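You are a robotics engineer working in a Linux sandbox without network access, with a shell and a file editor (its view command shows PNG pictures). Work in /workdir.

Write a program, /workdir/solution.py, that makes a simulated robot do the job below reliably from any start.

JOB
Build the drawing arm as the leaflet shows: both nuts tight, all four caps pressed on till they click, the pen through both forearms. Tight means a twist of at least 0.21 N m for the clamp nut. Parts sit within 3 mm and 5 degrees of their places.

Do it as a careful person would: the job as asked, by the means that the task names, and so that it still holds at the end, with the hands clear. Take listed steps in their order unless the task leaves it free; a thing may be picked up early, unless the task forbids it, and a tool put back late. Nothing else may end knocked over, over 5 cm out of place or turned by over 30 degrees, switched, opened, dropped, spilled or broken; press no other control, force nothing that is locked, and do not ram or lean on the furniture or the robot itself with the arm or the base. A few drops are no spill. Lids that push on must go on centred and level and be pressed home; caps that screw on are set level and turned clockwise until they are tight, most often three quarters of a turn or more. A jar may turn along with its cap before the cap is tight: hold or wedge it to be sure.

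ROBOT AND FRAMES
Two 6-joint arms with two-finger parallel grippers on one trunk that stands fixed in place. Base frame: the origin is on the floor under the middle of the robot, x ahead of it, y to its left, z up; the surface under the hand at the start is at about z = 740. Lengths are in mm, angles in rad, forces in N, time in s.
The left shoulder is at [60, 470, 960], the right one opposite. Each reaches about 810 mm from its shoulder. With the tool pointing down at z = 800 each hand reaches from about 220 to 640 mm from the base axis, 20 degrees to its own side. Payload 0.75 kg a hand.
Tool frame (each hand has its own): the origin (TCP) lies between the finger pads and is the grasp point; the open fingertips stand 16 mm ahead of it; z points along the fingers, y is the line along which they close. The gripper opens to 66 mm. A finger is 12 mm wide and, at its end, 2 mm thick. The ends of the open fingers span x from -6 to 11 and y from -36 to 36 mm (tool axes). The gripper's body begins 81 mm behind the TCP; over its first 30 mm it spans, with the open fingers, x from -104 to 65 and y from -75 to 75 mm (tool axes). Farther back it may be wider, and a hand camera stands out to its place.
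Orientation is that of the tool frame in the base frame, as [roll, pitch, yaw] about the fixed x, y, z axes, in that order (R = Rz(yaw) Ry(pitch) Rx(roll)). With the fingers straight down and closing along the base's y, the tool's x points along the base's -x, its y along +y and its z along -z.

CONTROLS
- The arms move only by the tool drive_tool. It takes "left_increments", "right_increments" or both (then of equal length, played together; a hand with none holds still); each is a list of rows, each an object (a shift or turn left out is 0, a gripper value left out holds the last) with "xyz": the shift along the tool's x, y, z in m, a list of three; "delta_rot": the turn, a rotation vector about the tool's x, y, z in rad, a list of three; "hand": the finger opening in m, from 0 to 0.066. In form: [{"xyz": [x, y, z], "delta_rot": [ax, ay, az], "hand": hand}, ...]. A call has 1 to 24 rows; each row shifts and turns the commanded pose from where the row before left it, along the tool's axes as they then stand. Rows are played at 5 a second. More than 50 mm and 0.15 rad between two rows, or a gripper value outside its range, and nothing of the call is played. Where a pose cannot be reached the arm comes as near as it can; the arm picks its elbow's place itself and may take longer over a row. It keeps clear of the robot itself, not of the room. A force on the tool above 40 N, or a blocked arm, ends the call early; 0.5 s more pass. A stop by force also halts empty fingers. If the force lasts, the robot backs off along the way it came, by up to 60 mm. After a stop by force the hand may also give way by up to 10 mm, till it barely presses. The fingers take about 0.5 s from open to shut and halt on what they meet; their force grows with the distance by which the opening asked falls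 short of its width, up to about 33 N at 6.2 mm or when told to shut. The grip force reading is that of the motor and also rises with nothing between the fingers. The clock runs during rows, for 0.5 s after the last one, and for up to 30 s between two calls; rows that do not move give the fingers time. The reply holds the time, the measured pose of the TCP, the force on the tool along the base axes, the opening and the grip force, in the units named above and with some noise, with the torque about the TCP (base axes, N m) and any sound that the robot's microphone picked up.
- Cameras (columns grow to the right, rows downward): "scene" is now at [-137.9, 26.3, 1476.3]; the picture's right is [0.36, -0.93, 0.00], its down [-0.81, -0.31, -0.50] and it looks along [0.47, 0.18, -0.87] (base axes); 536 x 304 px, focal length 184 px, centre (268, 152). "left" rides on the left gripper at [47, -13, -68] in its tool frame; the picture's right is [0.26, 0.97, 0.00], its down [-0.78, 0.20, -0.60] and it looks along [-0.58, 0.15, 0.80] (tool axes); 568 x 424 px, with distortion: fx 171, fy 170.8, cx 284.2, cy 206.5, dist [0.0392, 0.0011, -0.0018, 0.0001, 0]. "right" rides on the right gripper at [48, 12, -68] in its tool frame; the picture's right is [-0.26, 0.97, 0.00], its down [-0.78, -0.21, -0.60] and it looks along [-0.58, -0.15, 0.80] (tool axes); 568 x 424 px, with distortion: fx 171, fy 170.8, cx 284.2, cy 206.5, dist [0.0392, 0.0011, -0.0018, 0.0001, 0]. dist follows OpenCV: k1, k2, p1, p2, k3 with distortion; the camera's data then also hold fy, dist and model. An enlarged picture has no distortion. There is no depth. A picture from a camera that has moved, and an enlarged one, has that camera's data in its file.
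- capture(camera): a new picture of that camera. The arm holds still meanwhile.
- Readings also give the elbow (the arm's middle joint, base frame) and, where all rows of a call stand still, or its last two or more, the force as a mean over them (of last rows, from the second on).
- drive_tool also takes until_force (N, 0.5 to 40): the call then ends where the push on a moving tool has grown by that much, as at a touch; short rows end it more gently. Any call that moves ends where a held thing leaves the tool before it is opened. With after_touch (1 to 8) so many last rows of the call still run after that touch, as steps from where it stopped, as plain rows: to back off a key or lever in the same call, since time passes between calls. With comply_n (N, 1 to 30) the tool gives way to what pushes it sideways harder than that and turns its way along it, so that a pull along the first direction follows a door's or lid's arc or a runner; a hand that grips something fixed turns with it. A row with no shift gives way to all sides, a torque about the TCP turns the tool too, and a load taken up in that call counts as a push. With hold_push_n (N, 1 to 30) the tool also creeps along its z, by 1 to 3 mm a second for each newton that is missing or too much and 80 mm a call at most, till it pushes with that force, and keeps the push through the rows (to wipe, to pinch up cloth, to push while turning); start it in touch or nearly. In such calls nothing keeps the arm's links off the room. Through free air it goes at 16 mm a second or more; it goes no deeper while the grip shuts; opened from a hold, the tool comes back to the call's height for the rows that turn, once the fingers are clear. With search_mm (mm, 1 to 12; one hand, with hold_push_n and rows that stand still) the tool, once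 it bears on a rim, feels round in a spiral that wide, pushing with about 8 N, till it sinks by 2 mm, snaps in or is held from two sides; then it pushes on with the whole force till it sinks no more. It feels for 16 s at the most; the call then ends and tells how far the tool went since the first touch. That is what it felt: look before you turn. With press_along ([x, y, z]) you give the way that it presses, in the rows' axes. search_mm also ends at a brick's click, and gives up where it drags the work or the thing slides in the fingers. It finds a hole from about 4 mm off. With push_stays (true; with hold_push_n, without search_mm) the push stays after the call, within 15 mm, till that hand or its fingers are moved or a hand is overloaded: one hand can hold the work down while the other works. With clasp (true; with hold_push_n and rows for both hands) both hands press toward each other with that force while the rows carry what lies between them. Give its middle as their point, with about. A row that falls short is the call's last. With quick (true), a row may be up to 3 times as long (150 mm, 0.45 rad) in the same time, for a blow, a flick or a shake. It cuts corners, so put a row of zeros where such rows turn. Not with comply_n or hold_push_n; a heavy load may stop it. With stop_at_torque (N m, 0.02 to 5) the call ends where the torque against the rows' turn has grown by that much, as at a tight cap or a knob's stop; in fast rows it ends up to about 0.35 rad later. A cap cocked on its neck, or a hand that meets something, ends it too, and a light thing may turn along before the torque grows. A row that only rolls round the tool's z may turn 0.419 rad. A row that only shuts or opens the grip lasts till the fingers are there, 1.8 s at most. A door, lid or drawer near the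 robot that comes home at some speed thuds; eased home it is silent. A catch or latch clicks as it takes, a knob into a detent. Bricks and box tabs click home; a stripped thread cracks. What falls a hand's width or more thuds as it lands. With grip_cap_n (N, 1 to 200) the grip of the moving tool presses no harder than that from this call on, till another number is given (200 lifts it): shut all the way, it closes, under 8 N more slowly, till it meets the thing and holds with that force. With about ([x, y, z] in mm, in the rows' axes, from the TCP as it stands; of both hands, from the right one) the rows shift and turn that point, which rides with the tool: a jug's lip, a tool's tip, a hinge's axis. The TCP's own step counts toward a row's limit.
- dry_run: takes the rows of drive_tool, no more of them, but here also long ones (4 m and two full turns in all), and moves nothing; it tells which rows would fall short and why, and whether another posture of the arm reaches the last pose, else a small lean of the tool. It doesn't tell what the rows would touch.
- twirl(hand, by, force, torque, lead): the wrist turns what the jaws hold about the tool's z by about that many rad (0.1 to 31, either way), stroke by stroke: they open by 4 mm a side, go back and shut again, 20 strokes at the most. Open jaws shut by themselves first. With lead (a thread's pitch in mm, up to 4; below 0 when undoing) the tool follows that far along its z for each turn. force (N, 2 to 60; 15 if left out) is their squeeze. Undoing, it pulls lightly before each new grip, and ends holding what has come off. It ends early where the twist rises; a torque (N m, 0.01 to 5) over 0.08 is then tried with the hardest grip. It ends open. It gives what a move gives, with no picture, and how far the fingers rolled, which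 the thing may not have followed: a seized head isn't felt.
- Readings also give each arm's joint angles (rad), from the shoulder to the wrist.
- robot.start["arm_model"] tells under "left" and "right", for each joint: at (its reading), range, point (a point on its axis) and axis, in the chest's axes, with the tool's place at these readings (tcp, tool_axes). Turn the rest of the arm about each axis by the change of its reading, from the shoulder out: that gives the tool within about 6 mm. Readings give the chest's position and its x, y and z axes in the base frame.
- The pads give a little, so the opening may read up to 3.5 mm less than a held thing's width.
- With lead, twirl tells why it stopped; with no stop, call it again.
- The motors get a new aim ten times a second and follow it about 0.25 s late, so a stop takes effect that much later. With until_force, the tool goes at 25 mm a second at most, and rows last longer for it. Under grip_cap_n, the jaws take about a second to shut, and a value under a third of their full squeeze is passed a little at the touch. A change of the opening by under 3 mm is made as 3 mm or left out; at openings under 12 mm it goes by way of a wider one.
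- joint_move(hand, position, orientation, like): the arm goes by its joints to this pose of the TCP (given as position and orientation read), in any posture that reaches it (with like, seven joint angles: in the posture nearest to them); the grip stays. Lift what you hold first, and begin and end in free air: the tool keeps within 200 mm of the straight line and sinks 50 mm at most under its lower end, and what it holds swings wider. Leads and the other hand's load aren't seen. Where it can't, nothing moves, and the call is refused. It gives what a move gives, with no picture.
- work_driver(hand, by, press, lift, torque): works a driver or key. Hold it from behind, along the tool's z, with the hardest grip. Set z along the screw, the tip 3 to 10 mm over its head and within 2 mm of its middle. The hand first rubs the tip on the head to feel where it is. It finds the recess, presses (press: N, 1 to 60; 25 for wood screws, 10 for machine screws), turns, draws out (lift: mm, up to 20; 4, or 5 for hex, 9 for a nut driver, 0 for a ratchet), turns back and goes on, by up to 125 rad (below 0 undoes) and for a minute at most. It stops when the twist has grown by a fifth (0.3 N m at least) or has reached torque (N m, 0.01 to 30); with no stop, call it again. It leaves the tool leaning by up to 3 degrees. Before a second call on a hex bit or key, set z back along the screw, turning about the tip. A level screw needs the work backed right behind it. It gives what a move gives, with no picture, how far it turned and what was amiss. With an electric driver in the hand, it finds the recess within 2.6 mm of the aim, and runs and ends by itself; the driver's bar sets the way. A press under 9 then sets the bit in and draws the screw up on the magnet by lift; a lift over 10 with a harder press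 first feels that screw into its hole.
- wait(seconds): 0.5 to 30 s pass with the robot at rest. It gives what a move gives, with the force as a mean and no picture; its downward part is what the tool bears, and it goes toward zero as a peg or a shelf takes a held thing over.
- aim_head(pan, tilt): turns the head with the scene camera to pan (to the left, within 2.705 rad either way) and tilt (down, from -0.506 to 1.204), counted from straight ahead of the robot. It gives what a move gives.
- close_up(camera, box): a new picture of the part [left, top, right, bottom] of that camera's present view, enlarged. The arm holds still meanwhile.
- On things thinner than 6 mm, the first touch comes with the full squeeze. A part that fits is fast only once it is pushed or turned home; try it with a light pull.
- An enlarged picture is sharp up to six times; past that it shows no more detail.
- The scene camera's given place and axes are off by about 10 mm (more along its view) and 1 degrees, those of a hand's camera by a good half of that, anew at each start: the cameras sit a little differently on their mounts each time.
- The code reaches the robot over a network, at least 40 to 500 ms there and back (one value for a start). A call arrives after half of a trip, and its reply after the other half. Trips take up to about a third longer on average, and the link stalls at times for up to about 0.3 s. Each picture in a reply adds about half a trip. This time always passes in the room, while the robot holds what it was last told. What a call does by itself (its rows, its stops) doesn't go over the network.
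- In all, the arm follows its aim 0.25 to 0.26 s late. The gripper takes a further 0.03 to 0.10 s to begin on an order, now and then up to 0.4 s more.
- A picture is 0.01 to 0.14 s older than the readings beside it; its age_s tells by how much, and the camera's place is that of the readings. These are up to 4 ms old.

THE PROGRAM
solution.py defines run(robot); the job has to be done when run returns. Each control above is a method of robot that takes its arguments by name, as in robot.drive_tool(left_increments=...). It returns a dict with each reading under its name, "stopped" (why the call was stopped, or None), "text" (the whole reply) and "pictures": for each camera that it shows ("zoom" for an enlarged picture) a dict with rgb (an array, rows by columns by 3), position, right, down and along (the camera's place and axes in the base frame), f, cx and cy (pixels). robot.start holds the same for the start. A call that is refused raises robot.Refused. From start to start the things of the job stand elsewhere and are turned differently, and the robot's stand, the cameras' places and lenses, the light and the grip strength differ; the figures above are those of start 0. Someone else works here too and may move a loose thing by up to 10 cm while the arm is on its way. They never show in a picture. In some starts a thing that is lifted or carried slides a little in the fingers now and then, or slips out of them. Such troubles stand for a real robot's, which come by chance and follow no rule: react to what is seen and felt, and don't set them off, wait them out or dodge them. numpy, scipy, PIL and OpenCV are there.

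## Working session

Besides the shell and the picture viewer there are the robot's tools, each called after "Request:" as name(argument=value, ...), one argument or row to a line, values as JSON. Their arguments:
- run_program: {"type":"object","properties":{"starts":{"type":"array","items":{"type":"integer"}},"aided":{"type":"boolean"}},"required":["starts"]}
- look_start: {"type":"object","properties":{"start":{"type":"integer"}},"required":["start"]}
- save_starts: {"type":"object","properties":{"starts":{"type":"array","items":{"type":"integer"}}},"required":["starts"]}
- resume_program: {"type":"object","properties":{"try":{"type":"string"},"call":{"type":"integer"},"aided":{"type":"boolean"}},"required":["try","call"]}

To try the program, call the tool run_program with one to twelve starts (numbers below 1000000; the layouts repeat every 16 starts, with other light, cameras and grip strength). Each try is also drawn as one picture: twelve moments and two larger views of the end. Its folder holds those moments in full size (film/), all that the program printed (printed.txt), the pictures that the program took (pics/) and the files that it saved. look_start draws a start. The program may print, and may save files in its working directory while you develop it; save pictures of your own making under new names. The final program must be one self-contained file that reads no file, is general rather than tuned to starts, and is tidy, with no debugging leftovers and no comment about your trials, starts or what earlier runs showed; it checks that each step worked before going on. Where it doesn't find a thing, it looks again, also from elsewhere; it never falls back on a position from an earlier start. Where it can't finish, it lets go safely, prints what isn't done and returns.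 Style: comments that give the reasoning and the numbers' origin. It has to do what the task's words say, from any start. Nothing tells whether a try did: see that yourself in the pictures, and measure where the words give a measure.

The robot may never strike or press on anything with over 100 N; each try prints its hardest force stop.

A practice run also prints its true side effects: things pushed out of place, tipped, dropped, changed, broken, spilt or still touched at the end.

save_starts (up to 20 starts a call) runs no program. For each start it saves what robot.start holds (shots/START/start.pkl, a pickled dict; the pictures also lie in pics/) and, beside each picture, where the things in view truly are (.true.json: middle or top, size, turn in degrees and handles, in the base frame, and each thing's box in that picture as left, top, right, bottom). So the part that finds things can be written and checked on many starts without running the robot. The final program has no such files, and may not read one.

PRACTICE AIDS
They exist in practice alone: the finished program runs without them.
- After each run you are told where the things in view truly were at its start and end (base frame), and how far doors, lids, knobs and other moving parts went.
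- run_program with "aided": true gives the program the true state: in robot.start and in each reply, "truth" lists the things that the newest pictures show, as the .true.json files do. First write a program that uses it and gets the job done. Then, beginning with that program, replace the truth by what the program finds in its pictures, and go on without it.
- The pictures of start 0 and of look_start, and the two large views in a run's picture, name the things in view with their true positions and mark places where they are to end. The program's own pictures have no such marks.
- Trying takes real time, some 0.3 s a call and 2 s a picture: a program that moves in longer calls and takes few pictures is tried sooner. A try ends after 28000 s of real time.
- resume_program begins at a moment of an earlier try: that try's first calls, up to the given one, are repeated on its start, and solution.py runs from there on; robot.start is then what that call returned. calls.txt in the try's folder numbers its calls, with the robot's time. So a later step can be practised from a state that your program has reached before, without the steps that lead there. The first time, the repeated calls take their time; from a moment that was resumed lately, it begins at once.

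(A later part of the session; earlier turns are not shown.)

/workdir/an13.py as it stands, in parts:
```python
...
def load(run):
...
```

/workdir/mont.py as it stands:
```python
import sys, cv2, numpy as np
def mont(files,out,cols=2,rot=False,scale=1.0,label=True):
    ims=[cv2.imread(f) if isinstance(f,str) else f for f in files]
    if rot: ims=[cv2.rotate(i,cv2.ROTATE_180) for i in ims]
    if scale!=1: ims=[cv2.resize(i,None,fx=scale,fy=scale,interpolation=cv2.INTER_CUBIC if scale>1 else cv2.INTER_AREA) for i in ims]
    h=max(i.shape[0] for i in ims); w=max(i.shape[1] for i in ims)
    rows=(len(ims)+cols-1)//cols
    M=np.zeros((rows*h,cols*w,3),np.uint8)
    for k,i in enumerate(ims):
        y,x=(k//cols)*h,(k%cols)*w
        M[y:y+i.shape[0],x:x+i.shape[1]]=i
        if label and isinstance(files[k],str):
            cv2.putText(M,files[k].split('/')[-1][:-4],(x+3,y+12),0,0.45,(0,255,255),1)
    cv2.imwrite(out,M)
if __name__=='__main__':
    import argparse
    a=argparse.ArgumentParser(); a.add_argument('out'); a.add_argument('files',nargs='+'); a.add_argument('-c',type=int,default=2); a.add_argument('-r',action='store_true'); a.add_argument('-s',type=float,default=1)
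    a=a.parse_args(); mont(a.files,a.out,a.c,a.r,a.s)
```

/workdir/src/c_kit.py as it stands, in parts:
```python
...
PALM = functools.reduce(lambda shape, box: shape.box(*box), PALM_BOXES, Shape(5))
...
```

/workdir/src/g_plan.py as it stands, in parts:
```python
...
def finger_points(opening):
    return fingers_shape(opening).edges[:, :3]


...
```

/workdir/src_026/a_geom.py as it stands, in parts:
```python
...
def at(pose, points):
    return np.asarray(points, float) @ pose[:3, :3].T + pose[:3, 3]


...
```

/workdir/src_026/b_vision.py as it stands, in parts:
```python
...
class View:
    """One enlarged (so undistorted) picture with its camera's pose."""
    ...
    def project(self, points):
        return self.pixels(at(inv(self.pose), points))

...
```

Request:
run_program(
  starts=[0],
)

```text
start 0: the program ran to its end; ended at 39 s after 27 calls; force stops 0; side effects: none; picture: runs/027_start0/film.png
truly, at the start (base frame, mm): drawing slate middle [365.0, 300.0, 761.0], turned -90.0 degrees; servo motor middle [291.0, 183.0, 780.0], turned -28.0 degrees; upper arm middle [485.0, 397.0, 768.0], turned -90.0 degrees; spacer ring middle [342.0, -90.0, 755.0], turned 53.0 degrees; footed forearm middle [565.0, 381.0, 775.0], turned -90.0 degrees; servo motor middle [363.0, -142.0, 780.0], turned -24.0 degrees; upper arm middle [430.0, 397.0, 768.0], turned -90.0 degrees; spacer ring middle [273.0, -289.0, 745.0], turned 17.0 degrees; plain forearm middle [495.0, -204.0, 763.0], turned -90.0 degrees; clamp bar middle [575.0, -190.0, 762.0], turned -90.0 degrees; felt pen middle [574.0, -320.0, 802.0], turned -90.0 degrees; shaft cap middle [450.0, 209.0, 756.0], turned -135.0 degrees; elbow cap middle [271.0, -237.0, 747.0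], turned 97.0 degrees; clamp nut middle [555.0, 287.0, 757.0], turned 26.0 degrees; shaft cap middle [382.0, 201.0, 756.0], turned 138.0 degrees; elbow cap middle [244.0, -318.0, 747.0], turned 75.0 degrees
truly, at the end (base frame, mm): drawing slate middle [365.0, 300.0, 761.0], turned -90.0 degrees; servo motor middle [291.0, 183.0, 780.0], turned -28.0 degrees; upper arm middle [485.0, 397.0, 768.0], turned -90.0 degrees; spacer ring middle [342.0, -90.0, 755.0], turned 53.0 degrees; footed forearm middle [565.0, 381.0, 775.0], turned -90.0 degrees; servo motor middle [363.0, -142.0, 780.0], turned -24.0 degrees; upper arm middle [430.0, 397.0, 768.0], turned -90.0 degrees; spacer ring middle [273.0, -289.0, 745.0], turned 17.0 degrees; plain forearm middle [495.0, -204.0, 763.0], turned -90.0 degrees; clamp bar middle [575.0, -190.0, 762.0], turned -90.0 degrees; shaft cap middle [450.0, 209.0, 756.0], turned -135.0 degrees; elbow cap middle [271.0, -237.0, 747.0], turned 97.0 degrees; clamp nut middle [555.0, 287.0, 757.0], turned 26.0 degrees; shaft cap middle [382.0, 201.0, 756.0], turned 138.0 degrees; elbow cap middle [244.0, -318.0, 747.0], turned 75.0 degrees; clamp nut middle [495.0, -320.0, 757.0], turned -90.0 degrees
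```

```bash
cd /workdir && cat > an44.py <<'E'
from dev import *
D=pickle.load(open('runs/027_start0/hand.pkl','rb')); ims=[]
for op,T,p in D:
    v=View(p); im=np.clip(255*(p['rgb'][...,::-1]/255.)**0.55,0,255).astype(np.uint8).copy(); im=cv2.resize(im,None,fx=1.2,fy=1.2)
    for pts,col in ((finger_points(op),(0,0,255)),(PALM.edges[::2,:3],(0,255,0))):
        for u,w in v.project(at(T,pts))*1.2: cv2.circle(im,(int(u),int(w)),0,col,-1)
    ims.append(im)
while len(ims)%3: ims.append(ims[0]*0)
cv2.imwrite('v/a.png',np.vstack([np.hstack(ims[i:i+3]) for i in range(0,len(ims),3)]))
E
python3 an44.py; cat runs/027_start0/printed.txt
```

```text
(no output)
```

View /workdir/v/a.png

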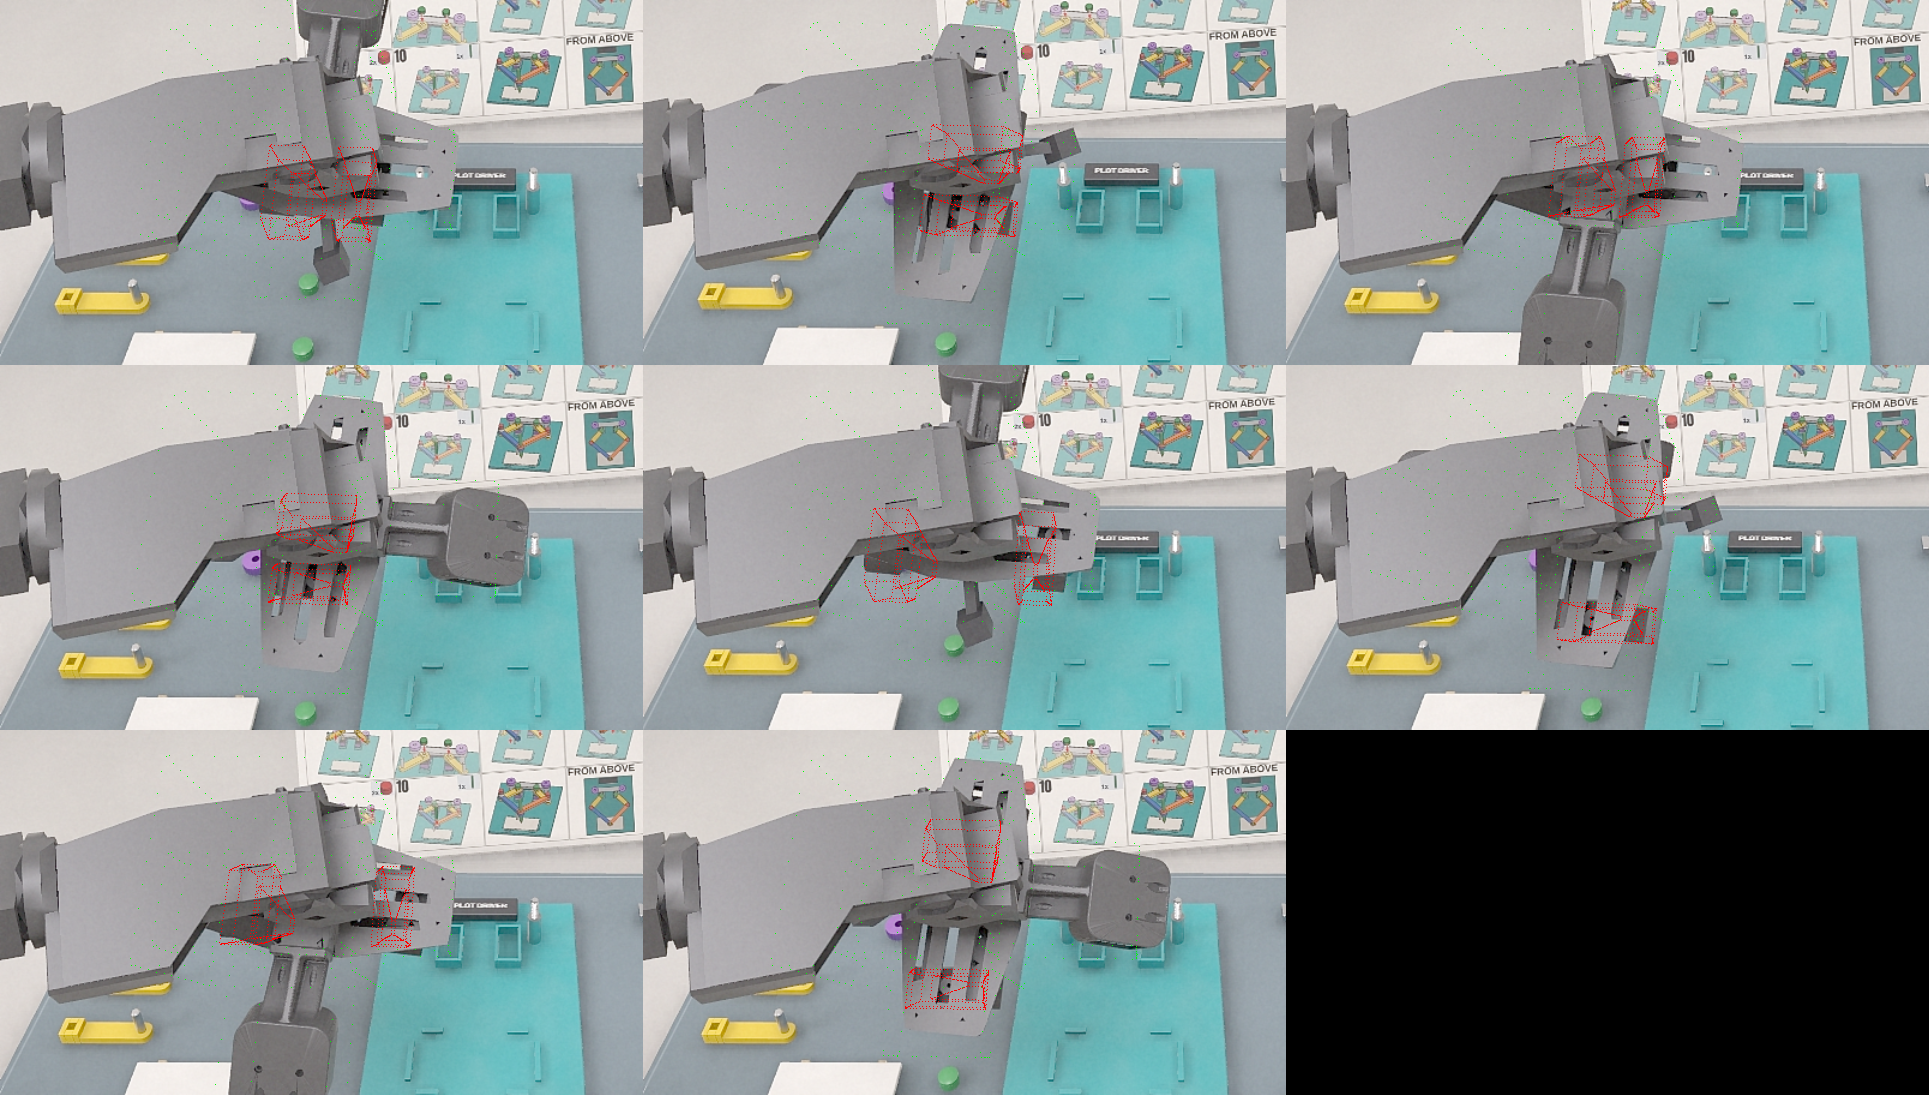

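```bash
cd /workdir && ls && wc -l src/* t/*.py
```

```text
an1.py
an10.py
an11.py
an12.py
an13.py
an14.py
an15.py
an16.py
an17.py
an18.py
an19.py
an2.py
an20.py
an21.py
an22.py
an23.py
an24.py
an25.py
an26.py
an3.py
an30.py
an31.py
an32.py
an33.py
an34.py
an35.py
an36.py
an37.py
an38.py
an39.py
an4.py
an40.py
an41.py
an42.py
an43.py
an44.py
an5.py
an6.py
an7.py
an8.py
an9.py
ba0.py
build.py
dev.py
e2.py
e3.py
e4.py
e5.py
e6.py
e7.py
e8.py
e9.py
ed.py
last.sh
lg.sh
lib0.py
lib1.py
m_base.py
m_parts.py
mock.py
mont.py
old_chain.py
pics
plot.py
rec.pkl
runs
shots
solution.py
src
src_025
src_026
start0
t
tri.py
v
   241 src/a_geom.py
   188 src/b_vision.py
   185 src/c_kit.py
   374 src/d_arm.py
    56 src/e_calibrate.py
   277 src/f_world.py
   242 src/g_plan.py
   317 src/h_work.py
   522 src/i_build.py
    20 t/cal.py
    35 t/cal2.py
    65 t/dbg.py
    65 t/exp1.py
    33 t/exp2.py
    19 t/exp3.py
    13 t/hand.py
    43 t/ilc.py
    11 t/main1.py
    48 t/rig.py
  2754 total
```

```bash
cd /workdir && cat src/a_geom.py src/d_arm.py
```

```text
import collections
import contextlib
import functools
import itertools
import math

import cv2
import numpy as np
from scipy.optimize import least_squares
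from scipy.spatial.transform import Rotation

# ----------------------------------------------------------------------------------------------
# Poses: 4 x 4 matrices, lengths in mm.
# ----------------------------------------------------------------------------------------------

X, Y, Z = np.eye(3)
inv = np.linalg.inv
rad = np.radians


def norm(v):
    return float(np.linalg.norm(v))


def score_of(found):
    return found[0]


def unit(v):
    return v / np.maximum(np.linalg.norm(v, axis=-1, keepdims=True), 1e-12)


def wrap(angle, period=2 * np.pi):
    return (angle + period / 2) % period - period / 2


def frame(place=(0, 0, 0), axes=np.eye(3)):
    pose = np.eye(4)
    pose[:3, :3], pose[:3, 3] = axes, place
    return pose


def shift(x=0.0, y=0.0, z=0.0):
    return frame((x, y, z))


def turn(vector):
    return frame(axes=cv2.Rodrigues(np.asarray(vector, float))[0])


def flat(x, y, z, yaw=0.0):
    """The pose of something that stands level."""
    return shift(x, y, z) @ turn(Z * yaw)


def at(pose, points):
    return np.asarray(points, float) @ pose[:3, :3].T + pose[:3, 3]


def yaw_of(pose):
    return float(np.arctan2(pose[1, 0] - pose[0, 1], pose[0, 0] + pose[1, 1]))


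def tilt_of(pose):
    return float(np.arccos(np.clip(pose[2, 2], -1, 1)))


def twist(pose):
    """A pose as six numbers: its shift and its rotation vector."""
    return np.r_[pose[:3, 3], Rotation.from_matrix(pose[:3, :3]).as_rotvec()]


def untwist(six):
    return frame(six[:3], Rotation.from_rotvec(six[3:]).as_matrix())


def gap(a, b):
    """The shift and the turn, both in the outer axes, that lead from pose a to pose b."""
    return np.r_[b[:3, 3] - a[:3, 3], Rotation.from_matrix(b[:3, :3] @ a[:3, :3].T).as_rotvec()]


def moved(pose, six):
    """The pose after a shift and a turn about its own origin, both given in the outer axes."""
    return frame(pose[:3, 3] + six[:3], turn(six[3:])[:3, :3] @ pose[:3, :3])


def cross(a, b):
    return np.array([a[1] * b[2] - a[2] * b[1], a[2] * b[0] - a[0] * b[2], a[0] * b[1] - a[1] * b[0]])


def angle_about(axis, a, b):
    """The turn about an axis that brings a as near to b as it can."""
    return math.atan2(axis @ cross(a, b), a @ b - (a @ axis) * (b @ axis))


def swing(a, b):
    """The shortest turn that takes direction a to direction b."""
    axis = np.cross(a, b)
    return turn(unit(axis) * np.arctan2(norm(axis), a @ b))


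# ----------------------------------------------------------------------------------------------
# Shapes: solids that hide things, and edges that a camera can see.
# ----------------------------------------------------------------------------------------------

class Shape:
    """A rigid thing made of convex blocks and upright cylinders, in its own frame."""

    def __init__(self, spacing=1.5):
        self.spacing = spacing
        self.blocks, self.cylinders = [], []
        # One row a sample: point, tangent, the normals of the two faces that meet there, rounding.
        self.edges = np.zeros((0, 13))
        self.pieces = []  # the corners of each solid

    def corners(self):
        return np.vstack(self.pieces)

    def _add(self, points, *rest):
        n = len(points)
        columns = [np.broadcast_to(c, (n, 3)) for c in rest[:3]] + [np.full((n, 1), rest[3])]
        self.edges = np.vstack([self.edges, np.hstack([points] + columns)])

    def line(self, a, b, face1, face2, rounding=0.0):
        a, b = np.asarray(a, float), np.asarray(b, float)
        n = max(2, int(round(norm(b - a) / self.spacing)))
        steps = (np.arange(n)[:, None] + 0.5) / n
        self._add(a + steps * (b - a), unit(b - a), face1, face2, rounding)
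        return self

    def rim(self, x, y, z, radius, up=1, hole=False, rounding=0.0):
        n = max(20, int(2 * np.pi * radius / self.spacing))
        angle = np.arange(n) * 2 * np.pi / n
        out = np.c_[np.cos(angle), np.sin(angle), 0 * angle]
        self._add([x, y, z] + radius * out, np.cross(Z, out), up * Z, -out if hole else out, rounding)
        return self

    def box(self, xs, ys, zs, rounding=0.0, pose=np.eye(4), solid=True):
        limits = np.sort(np.array([xs, ys, zs], float), axis=1)
        axes = pose[:3, :3].T
        for k in range(3):
            i, j = (k + 1) % 3, (k + 2) % 3
            for si in (0, 1):
                for sj in (0, 1):
                    ends = np.zeros((2, 3))
                    ends[:, k] = limits[k] + [rounding, -rounding]
                    ends[:, i], ends[:, j] = limits[i, si], limits[j, sj]
                    self.line(*at(pose, ends), axes[i] * (2 * si - 1), axes[j] * (2 * sj - 1), rounding)
        corners = at(pose, np.array(np.meshgrid(*limits)).reshape(3, -1).T)
        if solid:
            normals = np.vstack([axes, -axes])
            self.blocks.append((normals, (corners @ normals.T).max(0)))
            self.pieces.append(corners)
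        return self

    def taper(self, foot, head):
        """A convex solid between two polygons with as many corners each."""
        corners, n = np.vstack([foot, head]).astype(float), len(foot)
        faces = [list(range(n)), list(range(n, 2 * n))] + [[k, (k + 1) % n, n + (k + 1) % n, n + k] for k in range(n)]
        normals = np.array([np.linalg.svd(corners[f] - corners[f].mean(0))[2][2] for f in faces])
        normals *= np.sign(((np.array([corners[f].mean(0) for f in faces]) - corners.mean(0)) * normals).sum(1))[:, None]
        for i, j in itertools.combinations(range(n + 2), 2):
            shared = sorted(set(faces[i]) & set(faces[j]))
            if len(shared) == 2:
                self.line(*corners[shared], normals[i], normals[j])
        self.blocks.append((normals, (corners @ normals.T).max(0)))
        self.pieces.append(corners)
        return self

    def cylinder(self, x, y, radius, z0, z1, rounding=0.0):
        self.cylinders.append((x, y, radius, z0, z1))
        angle = np.arange(12) * np.pi / 6
        ring = np.c_[x + radius * np.cos(angle), y + radius * np.sin(angle)]
        self.pieces.append(np.vstack([np.c_[ring, np.full(12, z)] for z in (z0, z1)]))
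        return self.rim(x, y, z0, radius, -1, rounding=rounding).rim(x, y, z1, radius, rounding=rounding)

    def join(self, other, edges=True):
        self.blocks += other.blocks
        self.cylinders += other.cylinders
        self.pieces += other.pieces
        self.edges = np.vstack([self.edges, other.edges]) if edges else self.edges
        return self

    def holds(self, points, margin):
        """Whether any of the points lies in this shape, grown by the margin."""
        for normals, offsets in self.blocks:
            if (points @ normals.T < offsets + margin).all(1).any():
                return True
        for x, y, radius, z0, z1 in self.cylinders:
            if ((np.hypot(points[:, 0] - x, points[:, 1] - y) < radius + margin)
                    & (points[:, 2] > z0 - margin) & (points[:, 2] < z1 + margin)).any():
                return True
        return False

    def hides(self, points, eye, margin):
        """Which points this shape, grown by the margin, hides from the eye (all in its frame)."""
        way = eye - points
        hidden = np.zeros(len(points), bool)
        with np.errstate(divide='ignore', invalid='ignore'):
            for normals, offsets in self.blocks:
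                rate = way @ normals.T + 1e-12
                t = (offsets + margin - points @ normals.T) / rate
                hidden |= np.where(rate < 0, t, 0).max(1).clip(0) < np.where(rate > 0, t, 1).min(1).clip(None, 1)
            for x, y, radius, z0, z1 in self.cylinders:
                off = points[:, :2] - [x, y]
                a, b = (way[:, :2] ** 2).sum(1) + 1e-12, (off * way[:, :2]).sum(1)
                root = np.sqrt(b * b - a * ((off ** 2).sum(1) - (radius + margin) ** 2))
                ends = np.sort((np.array([z0 - margin, z1 + margin]) - points[:, 2:]) / (way[:, 2:] + 1e-12))
                hidden |= (np.maximum((-b - root) / a, ends[:, 0]).clip(0)
                           < np.minimum((-b + root) / a, ends[:, 1]).clip(None, 1))
        return hidden

    def seen_edges(self, eye):
        """The edge samples that face the eye: points, tangents, and whether each is on the outline."""
        point, tangent, face1, face2 = np.split(self.edges[:, :12], 4, axis=1)
        rounding = self.edges[:, 12:]
        sight = unit(eye - point)
        front1, front2 = (face1 * sight).sum(1) > 0.03, (face2 * sight).sum(1) > 0.03
        outline = front1 ^ front2
        middle = unit(face1 + face2)
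        across = unit(np.cross(tangent, sight))
        flip = np.where((across * middle).sum(1, keepdims=True) < 0, -1, 1)
        # A rounded edge shows where the line of sight grazes it, or else at its middle.
        point = point - rounding * (face1 + face2 - np.where(outline[:, None], across * flip, middle))
        keep = front1 | front2
        points, tangents, outlines = [point[keep]], [(tangent * flip)[keep]], [outline[keep]]
        for x, y, radius, z0, z1 in self.cylinders:
            off = eye[:2] - [x, y]
            n = int((z1 - z0) / self.spacing)
            if norm(off) > radius and n > 1:
                for side in (1, -1):
                    angle = np.arctan2(off[1], off[0]) + side * np.arccos(radius / norm(off))
                    height = z0 + (np.arange(n) + 0.5) / n * (z1 - z0)
                    points.append(np.c_[np.full((n, 2), [x, y] + radius * np.array([np.cos(angle), np.sin(angle)])),
                                        height])
                    tangents.append(np.tile(side * Z, (n, 1)))
                    outlines.append(np.ones(n, bool))
        point, tangent, outline = np.vstack(points), np.vstack(tangents), np.concatenate(outlines)
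        keep = ~self.hides(point, eye, -0.45)
        return point[keep], tangent[keep], outline[keep]
# ----------------------------------------------------------------------------------------------
# The arms.
# ----------------------------------------------------------------------------------------------

DOWN = frame(axes=np.diag([-1.0, 1.0, -1.0]))  # fingers down, closing along y, camera on the robot's side
STRETCH = 585.0  # most from shoulder to wrist; fully stretched (606) friction reads as a 40 N load
TURNING = [0, 1, 3, 4, 5, 6]  # the third of the seven listed joints is a dummy


class Trouble(Exception):
    """A step did not work out."""


class Chain:
    """An arm's six joints (waist, shoulder, elbow, roll, pitch, twist), from the robot's arm model."""

    def __init__(self, model, chest):
        self.home = np.array(model['at'])[TURNING]
        self.range = np.array(model['range'])[TURNING]
        self.points = at(chest, np.array(model['point'])[TURNING])
        self.axes = unit(np.array(model['axis'])[TURNING] @ chest[:3, :3].T)
        self.tool = chest @ frame(model['tcp'], Rotation.from_matrix(np.array(model['tool_axes']).T).as_matrix())
        self.shoulder, elbow, wrist = self.points[[1, 2, 4]]
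        self.upper, self.lower = elbow - self.shoulder, wrist - elbow
        self.wrist_in_tool = at(inv(self.tool), wrist)
        self.clockwise = np.sign(self.axes[5] @ self.tool[:3, 2])  # the two arms count their last joint oppositely

    def forward(self, angles):
        """The tool's pose, and how its place and turn (base axes) change with each joint."""
        pose, points, axes = np.eye(4), [], []
        for point, axis, angle in zip(self.points, self.axes, angles - self.home):
            points.append(at(pose, point))
            axes.append(pose[:3, :3] @ axis)
            spin = turn(axis * angle)[:3, :3]
            pose = pose @ frame(point - spin @ point, spin)
        pose = pose @ self.tool
        return pose, np.hstack([np.cross(axes, pose[:3, 3] - points), axes]).T

    def stretch(self, pose):
        return norm(at(pose, self.wrist_in_tool) - self.shoulder)

    def inverse(self, pose):
        """The joint angles for a pose. The model's axes meet only nearly; a second pass takes out what that leaves."""
        angles = self.rough_inverse(pose)
        return angles + wrap(angles - self.rough_inverse(self.forward(angles)[0]))

    def rough_inverse(self, pose):
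        """Closed form, with the elbow up. The wrist bends down, as at the start, unless that rolls the forearm right over."""
        axes, change = self.axes, np.zeros(6)
        way = at(pose, self.wrist_in_tool) - self.shoulder
        change[0] = angle_about(axes[0], self.upper + self.lower, way)
        spin = turn(axes[0] * change[0])[:3, :3]
        a, b = norm(self.upper), norm(self.lower)
        bend = angle_about(axes[2], self.upper, self.lower)
        change[2] = math.copysign(math.acos(np.clip((way @ way - a * a - b * b) / (2 * a * b), -1, 1)), bend) - bend
        elbow = turn(axes[2] * change[2])[:3, :3]
        change[1] = angle_about(axes[1], self.upper + elbow @ self.lower, way @ spin)
        rest = (spin @ turn(axes[1] * change[1])[:3, :3] @ elbow).T @ pose[:3, :3]
        change[3] = angle_about(axes[3], self.tool[:3, 2], rest[:, 2])
        rest = turn(-axes[3] * change[3])[:3, :3] @ rest
        change[4] = angle_about(axes[4], self.tool[:3, 2], rest[:, 2])
        rest = turn(-axes[4] * change[4])[:3, :3] @ rest
        change[5] = angle_about(axes[5], self.tool[:3, 0], rest[:, 0])
        angles = wrap(self.home + change)
        return angles if abs(angles[3]) < 1.85 else wrap(angles * [1, 1, 1, 1, -1, 1] + [0, 0, 0, np.pi, 0, np.pi])


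class Link:
    """The robot, its newest reply, and what its microphone has heard."""

    def __init__(self, robot):
        self.robot, self.reply = robot, robot.start
        self.calls, self.sounds = 0, []

    def call(self, name, **arguments):
        self.calls += 1
        try:
            reply = getattr(self.robot, name)(**arguments)
        except self.robot.Refused as refusal:
            raise Trouble(f'{name} was refused: {refusal}')
        self.reply = {**self.reply, **reply}
        if reply.get('heard'):
            self.sounds.append(str(reply['heard']))
        return reply

    def count(self, sound):
        return sum(heard.count(sound) for heard in self.sounds)


class Arm:
    """One arm, steered in true poses: it allows for its readings' errors and for its joints' friction."""

    # Joint stiffness (N mm / rad), from how far each joint lags its aim when the tool presses.
    STIFFNESS = np.array([80, 260, 240, 25, 100, 15]) * 1e3
    # A joint comes to rest SAG beyond its aim, less FRICTION in the sense that it was turning (rad).
    SAG = np.array([0, 16.5, 6, 0, 0, 0]) * 1e-3
    FRICTION = np.array([3, 19.5, 6, 2, 3, 3]) * 1e-3

    def __init__(self, link, side):
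        self.link, self.side, self.sign = link, side, 1 if side == 'left' else -1
        start = link.robot.start
< truncated lines 343-345 >
...@ camera_pose(self.lens)
        # What the calibration finds: where the arm's foot and camera sit, and each joint's zero.
        self.foot, self.mount, self.zero = np.eye(4), self.given_mount, np.zeros(6)
        self.aim, self.synced = self.read(), 0  # the commanded pose, and the call at which it was last set outright
        self.bias, self.sense = np.zeros(6), np.zeros(6)  # each joint's learnt extra sag, and how it last turned
        self.idle_pushes = [2.3]  # what the push reads on the way down through free air
        self.gain = 1.0  # for the camera's colours
        self.load = None  # (part, its pose in the tool's frame) while the hand holds something
        self.gripped = None  # the opening on that part

    def read(self):
        reply = self.link.reply
        return frame(reply[self.side + '_position'], Rotation.from_euler('xyz', reply[self.side + '_orientation']).as_matrix())

    @property
    def angles(self):
        return self.chain.inverse(self.read())

    @property
    def wrist(self):
        return self.angles[5] * self.chain.clockwise

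    @property
    def opening(self):
        return self.link.reply[self.side + '_opening']

    @property
    def pose(self):
        return self.pose_at(self.angles)

    @property
    def offset(self):
        """How far the shoulder truly is from where the robot believes it."""
        return at(self.foot, self.chain.shoulder) - self.chain.shoulder

    @property
    def push(self):
        """The downward force that the shoulder's torque tells of; the other joints' friction does not show in it."""
        reply, lever = self.link.reply, self.chain.forward(self.angles)[1][:, 1]
        return float((lever[:3] @ reply[self.side + '_contact_force'] + lever[3:] @ reply[self.side + '_moment'] * 1000) / lever[2])

    @property
    def torque(self):
        """The twist against a clockwise roll, with the joint's own friction (about 0.05 N m)."""
        return float(-np.array(self.link.reply[self.side + '_moment']) @ self.read()[:3, 2])

    def pose_at(self, angles):
        return self.foot @ self.chain.forward(angles + self.zero)[0]

    def angles_for(self, pose):
        return self.chain.inverse(inv(self.foot) @ pose) - self.zero

    def strain(self, pose, bend=1):
        """How near a pose is to the arm's limits: 0 at ease, 1 at a limit, more beyond. bend: -1 with the wrist bent up."""
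        pose = frame(-self.offset) @ pose
        stretch = (self.chain.stretch(pose) - STRETCH) / 60 + 1
        if stretch > 1:
            return stretch
        angles = self.chain.rough_inverse(pose)
        room = np.minimum(angles - self.chain.range[:, 0], self.chain.range[:, 1] - angles).min()
        # A straight wrist, or a forearm rolled far over, makes small moves of the tool large ones of the joints.
        return max(0.0, stretch, 1.25 - room / 0.4, 2 - bend * angles[4] / 0.35, abs(angles[3]) / 0.6 - 1.5)

    def miss(self, pose, point):
        """The shift that would take a point of the tool to where it is in a pose, and the turn about the vertical."""
        return np.r_[at(pose, point) - at(self.pose, point), gap(self.pose, pose)[5]]

    def play(self, aims, opening=None, wait=0, **options):
        """Sends aims (as read) to the robot, one a row, with more rows between them where they lie far apart.

        The fingers start at once; the arm waits for them for so many rows.
        """
        rows, last = [{} for _ in range(wait)], self.aim
        for aim in aims:
            way = gap(last, aim)
            count = int(max(norm(way[:3]) / 48, norm(way[3:]) / 0.145)) + 1
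            for pose in [moved(last, way * (k + 1) / count) for k in range(count)]:
                step = twist(inv(last) @ pose)
                rows.append({'xyz': (step[:3] / 1000).tolist(), 'delta_rot': step[3:].tolist()})
                last = pose
        if opening is not None:
            rows[0]['hand'] = float(np.clip(opening, 0, 66)) / 1000
        self.send(rows, last, **options)

    def send(self, rows, last, **options):
        for first in range(0, len(rows), 24):
            reply = self.link.call('drive_tool', **{self.side + '_increments': rows[first:first + 24]}, **options)
            if reply['stopped'] or 'short by' in reply['text']:
                self.aim = self.read()  # either way the robot has changed its aim
                self.sync(self.angles)
                raise Trouble(f'the {self.side} arm was stopped: {reply["stopped"] or "it fell short"}')
        self.aim = last
        if self.gripped and abs(self.opening - self.gripped) > 2.4:
            raise Trouble(f'the {self.load[0].kind.name} has slipped')

    def aim_for(self, angles, sense):
        """The joints' aims that bring them to rest at these angles, each arriving in the given sense."""
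        # The shoulder's friction grows with the weight's lever; its figures hold for a lever of 500 mm.
        scale = np.array([1, np.clip(abs(self.chain.forward(angles)[1][2, 1]) / 500, 0.6, 1.15), 1, 1, 1, 1])
        return angles - self.bias - scale * (self.SAG - sense * self.FRICTION)

    def follow(self, path, rest=1, learn=0.0, **options):
        """Runs through joint angles, aiming each joint past its goal by as much as its friction holds it back."""
        aims, last, self.sense = [], self.angles, np.zeros(6)
        for angles in path:
            moves = np.abs(angles - last) > 4e-4
            self.sense, last = np.where(moves, np.sign(angles - last), self.sense), np.where(moves, angles, last)
            aims.append(self.chain.forward(self.aim_for(angles, self.sense))[0])
        self.play(aims + aims[-1:] * rest, **options)
        if learn:
            # Near full reach a hair's breadth at the tool is a large turn of the elbow; that teaches nothing.
            lever = self.chain.forward(path[-1])[1] * np.repeat([1, 400], 3)[:, None]
            miss = np.linalg.solve(lever.T @ lever + 40 ** 2 * np.eye(6), lever.T @ lever @ (self.angles - path[-1]))
            self.bias = np.clip(self.bias + learn * np.clip(miss, -0.012, 0.012), -0.03, 0.03)

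    def nudge(self, changes, rest=0, **options):
        """Changes the joints' present aims, which keeps whatever allowance for friction they already hold."""
        aim = self.chain.inverse(self.aim)
        aims = [self.chain.forward(aim + change)[0] for change in changes]
        self.play(aims + aims[-1:] * rest, **options)

    def by_wrist(self, point, axes=np.eye(3)):
        """The matrix of joint turns that move a point of the tool along two axes, and turn it about the third.

        Fine moves are the wrist's: turning the shoulder or the elbow back takes a centimetre of friction first.
        """
        pose, jacobian = self.chain.forward(self.angles)
        lever = axes.T @ (jacobian[:3, 3:] + np.cross(jacobian[3:, 3:].T, pose[:3, :3] @ point).T)
        spin = axes[:, 2] @ jacobian[3:, 3:]
        return np.vstack([np.zeros((3, 3)), np.linalg.pinv(np.vstack([lever[:2], 100 * spin]), 0.05) * [1, 1, 100]])

    def creep(self, changes):
        """A nudge that takes up the friction of the wrist's joints where they turn back."""
        before, self.sense = self.sense, np.where(np.abs(changes[-1]) > 1e-3, np.sign(changes[-1]), self.sense)
        self.nudge(changes + (self.sense - before) * self.FRICTION * [0, 0, 0, 1, 1, 1], rest=1)

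    def sink(self, depth, point=PAD, aside=np.zeros(4), step=2.0):
        """Goes on straight down after a drop_in, while the wrist makes up for a miss."""
        pose = self.pose
        changes = np.array(self.line(pose, shift(z=-depth) @ pose, step)) - self.angles_for(pose)
        self.creep(changes + np.outer(np.linspace(0, 1, len(changes) + 1)[1:], self.by_wrist(point) @ aside[[0, 1, 3]]))

    def point_at(self, pose):
        """Swings the hand about the wrist until its pads are in line with those of a pose."""
        for _ in range(4):
            miss = self.miss(pose, PAD)[:3] @ pose[:3, :3]
            say('pointing', miss)
            if norm(miss[:2]) < 0.9:
                break
            self.creep(np.outer([0.5, 1], self.by_wrist(PAD, pose[:3, :3]) @ [*0.8 * miss[:2], 0]))

    def descend(self, pose, point=PAD):
        """Sinks to a pose in up to three goes, each of which puts right what the last has missed."""
        for share in (0.7, 1, 1):
            miss = self.miss(pose, point)
            if miss[2] < -1.2 or norm(miss[:2]) > 1.2:
                self.sink(max(-miss[2], 0) * share, point, 0.7 * miss, step=4)
        if self.miss(pose, point)[2] < -4:
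            raise Trouble(f'something is under the {self.side} hand')

    def rub(self, point, centre, size, yaw):
        """Rubs a point of the tool about, keeping up its push: quickly to and fro in the direction in which the
        wrist is stiff, and slowly across that, where only a part that already slides will follow."""
        outward = unit((self.pose[:3, 3] - self.chain.shoulder)[:2])
        across = np.array([-outward[1], outward[0]])
        phases = np.arange(1, 23) / 22 * 2 * np.pi
        ways = [[*(centre + size * (math.sin(4 * phase) * outward + math.sin(phase) * across)), yaw * math.sin(5 * phase)] for phase in phases]
        self.nudge(ways @ self.by_wrist(point).T, rest=2)

    def winding(self, force, point):
        """How far the joints' aims must lead for a point of the tool to push down with a force."""
        pose, jacobian = self.chain.forward(self.angles)
        return jacobian.T @ np.r_[-force * Z, cross(pose[:3, :3] @ point, -force * Z)] / self.STIFFNESS

    def line(self, a, b, step):
        way = gap(a, b)
        count = int(max(norm(way[:3]), norm(way[3:]) * 250) / step) + 1
        return [self.angles_for(moved(a, way * (k + 1) / count)) for k in range(count)]

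    def glide(self, pose, step=12.0, **options):
        """A straight move, at so many mm a row."""
        self.follow(self.line(self.pose, pose, step), **options)

    def drop_in(self, pose, learn):
        """Comes down onto a pose so that every joint arrives turning the way that a further descent turns it."""
        angles = self.angles_for(pose)
        back = self.angles_for(shift(z=6) @ pose) - angles
        back = np.where(back < -2e-3, -1, 1) * np.maximum(np.abs(back), [0.004, 0.008, 0.008, 0.006, 0.006, 0.006])
        self.follow([angles + share * back for share in (1.3, 1.3, 1, 0.6, 0.25, 0)], learn=learn)

    def settle(self, pose, tolerance, point=PAD):
        """Drops in until a point of the tool is that near its goal sideways; the arm's scatter is about 0.5 mm."""
        for count, learn in enumerate((0.8, 0.7, 0.5, 0.5, 0.5)):
            self.drop_in(pose, learn)
            miss = self.miss(pose, point)
            if max(norm(miss[:2]), abs(miss[2]) / 2.2, 60 * norm(gap(self.pose, pose)[3:])) < tolerance * (1 + 0.25 * count):
                break
            if count >= 2 and miss[2] < -6:
                raise Trouble(f'something is under the {self.side} hand')
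        self.idle_pushes.append(self.push)
        say('settled', count + 1, miss[:3], 'push', self.push, 'bias', self.bias * 1000 / [1, 1, 1, 57.3, 57.3, 57.3])

    def grip(self, opening, rows=3, **options):
        """Moves the fingers alone."""
        self.gripped = None
        self.play([self.aim] * rows, opening, **options)

    def roll(self, angle, step=0.41):
        """Turns the last joint alone, clockwise as seen from behind the hand."""
        count = int(abs(angle) / step) + 1
        self.send([{'delta_rot': [0, 0, angle / count]}] * count + [{}], self.aim @ turn(Z * angle))

    def wind(self, angle, step, torque):
        """Rolls until the twist has grown by a torque (N m). Returns why it stopped, if it did, and how far it got."""
        before, count = self.wrist, int(angle / step) + 1
        rows = [{'delta_rot': [0, 0, angle / count]}] * count
        stopped = self.link.call('drive_tool', **{self.side + '_increments': rows}, stop_at_torque=torque)['stopped']
        say('wound', self.wrist - before, self.torque, self.opening, str(stopped)[:40])
        if stopped:
            self.sync(self.angles)
        else:
            self.aim = self.aim @ turn(Z * angle)
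        return stopped, self.wrist - before

    def arc(self, first, last):
        """A way by the joints, at a brisk pace."""
        count = int((np.abs(last - first) / [0.07, 0.07, 0.09, 0.14, 0.14, 0.14]).max()) + 1
        return [first + (last - first) * (k + 1) / count for k in range(count)]

    def swing_to(self, angles, **options):
        self.follow(self.arc(self.angles, angles), **options)

    def raised(self, pose, height):
        """A pose taken up to a height, and drawn in toward the shoulder as far as that needs."""
        pose = shift(z=max(height - pose[2, 3], 0)) @ pose
        inward = unit((self.chain.shoulder - at(pose, self.chain.wrist_in_tool)) * [1, 1, 0])
        while self.chain.stretch(frame(-self.offset) @ pose) > STRETCH + 3:
            pose = frame(2 * inward) @ pose
        return pose

    def sync(self, angles):
        """Sets the joints' aims by an absolute order. Steps alone let the robot's aim drift from the one kept here."""
        aim = self.chain.forward(angles)[0]
        self.link.call('joint_move', hand=self.side, position=aim[:3, 3].tolist(),
                       orientation=Rotation.from_matrix(aim[:3, :3]).as_euler('xyz').tolist(),
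                       like=np.insert(angles, 2, 0).tolist())
        self.aim, self.synced = aim, self.link.calls

    def look(self, points, margin=0.0):
        """An enlarged picture from the hand's camera that takes in these points, with its true pose."""
        box = zoom_box(self.lens, at(inv(self.pose @ self.mount), points), margin)
        view = View(self.link.call('close_up', camera=self.side, box=box)['pictures']['zoom'], self.gain)
        view.angles = self.chain.inverse(view.pose @ inv(self.given_mount))
        tool = self.pose_at(view.angles)
        view.pose, view.tool = tool @ self.mount, tool
        # Round a part the opening reads about 1.2 mm short.
        view.blockers = [(fingers_shape(round(self.opening + (1.2 if self.load else 0))), tool, 0.0)]
        return view


def zoom_box(lens, points, margin):
    """The part of a camera's picture that holds these points (camera frame) with a margin (mm) round them."""
    size = np.array(lens['rgb'].shape[1::-1])
    depth = np.maximum(points[:, 2:], 20)
    ray = points[:, :2] / depth
    pixel = ray * (1 + lens.get('dist', [0])[0] * (ray ** 2).sum(1, keepdims=True)) * lens['f'] + [lens['cx'], lens['cy']]
    low = (pixel - margin * lens['f'] / depth).min(0).clip(0, size)
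    high = (pixel + margin * lens['f'] / depth).max(0).clip(0, size)
    half = size * np.clip(((high - low) / size).max(), 1 / 6, 1) / 2  # past six times a picture gains nothing
    middle = np.clip((low + high) / 2, half, size - half)
    return [int(v) for v in np.r_[middle - half, middle + half]]
```

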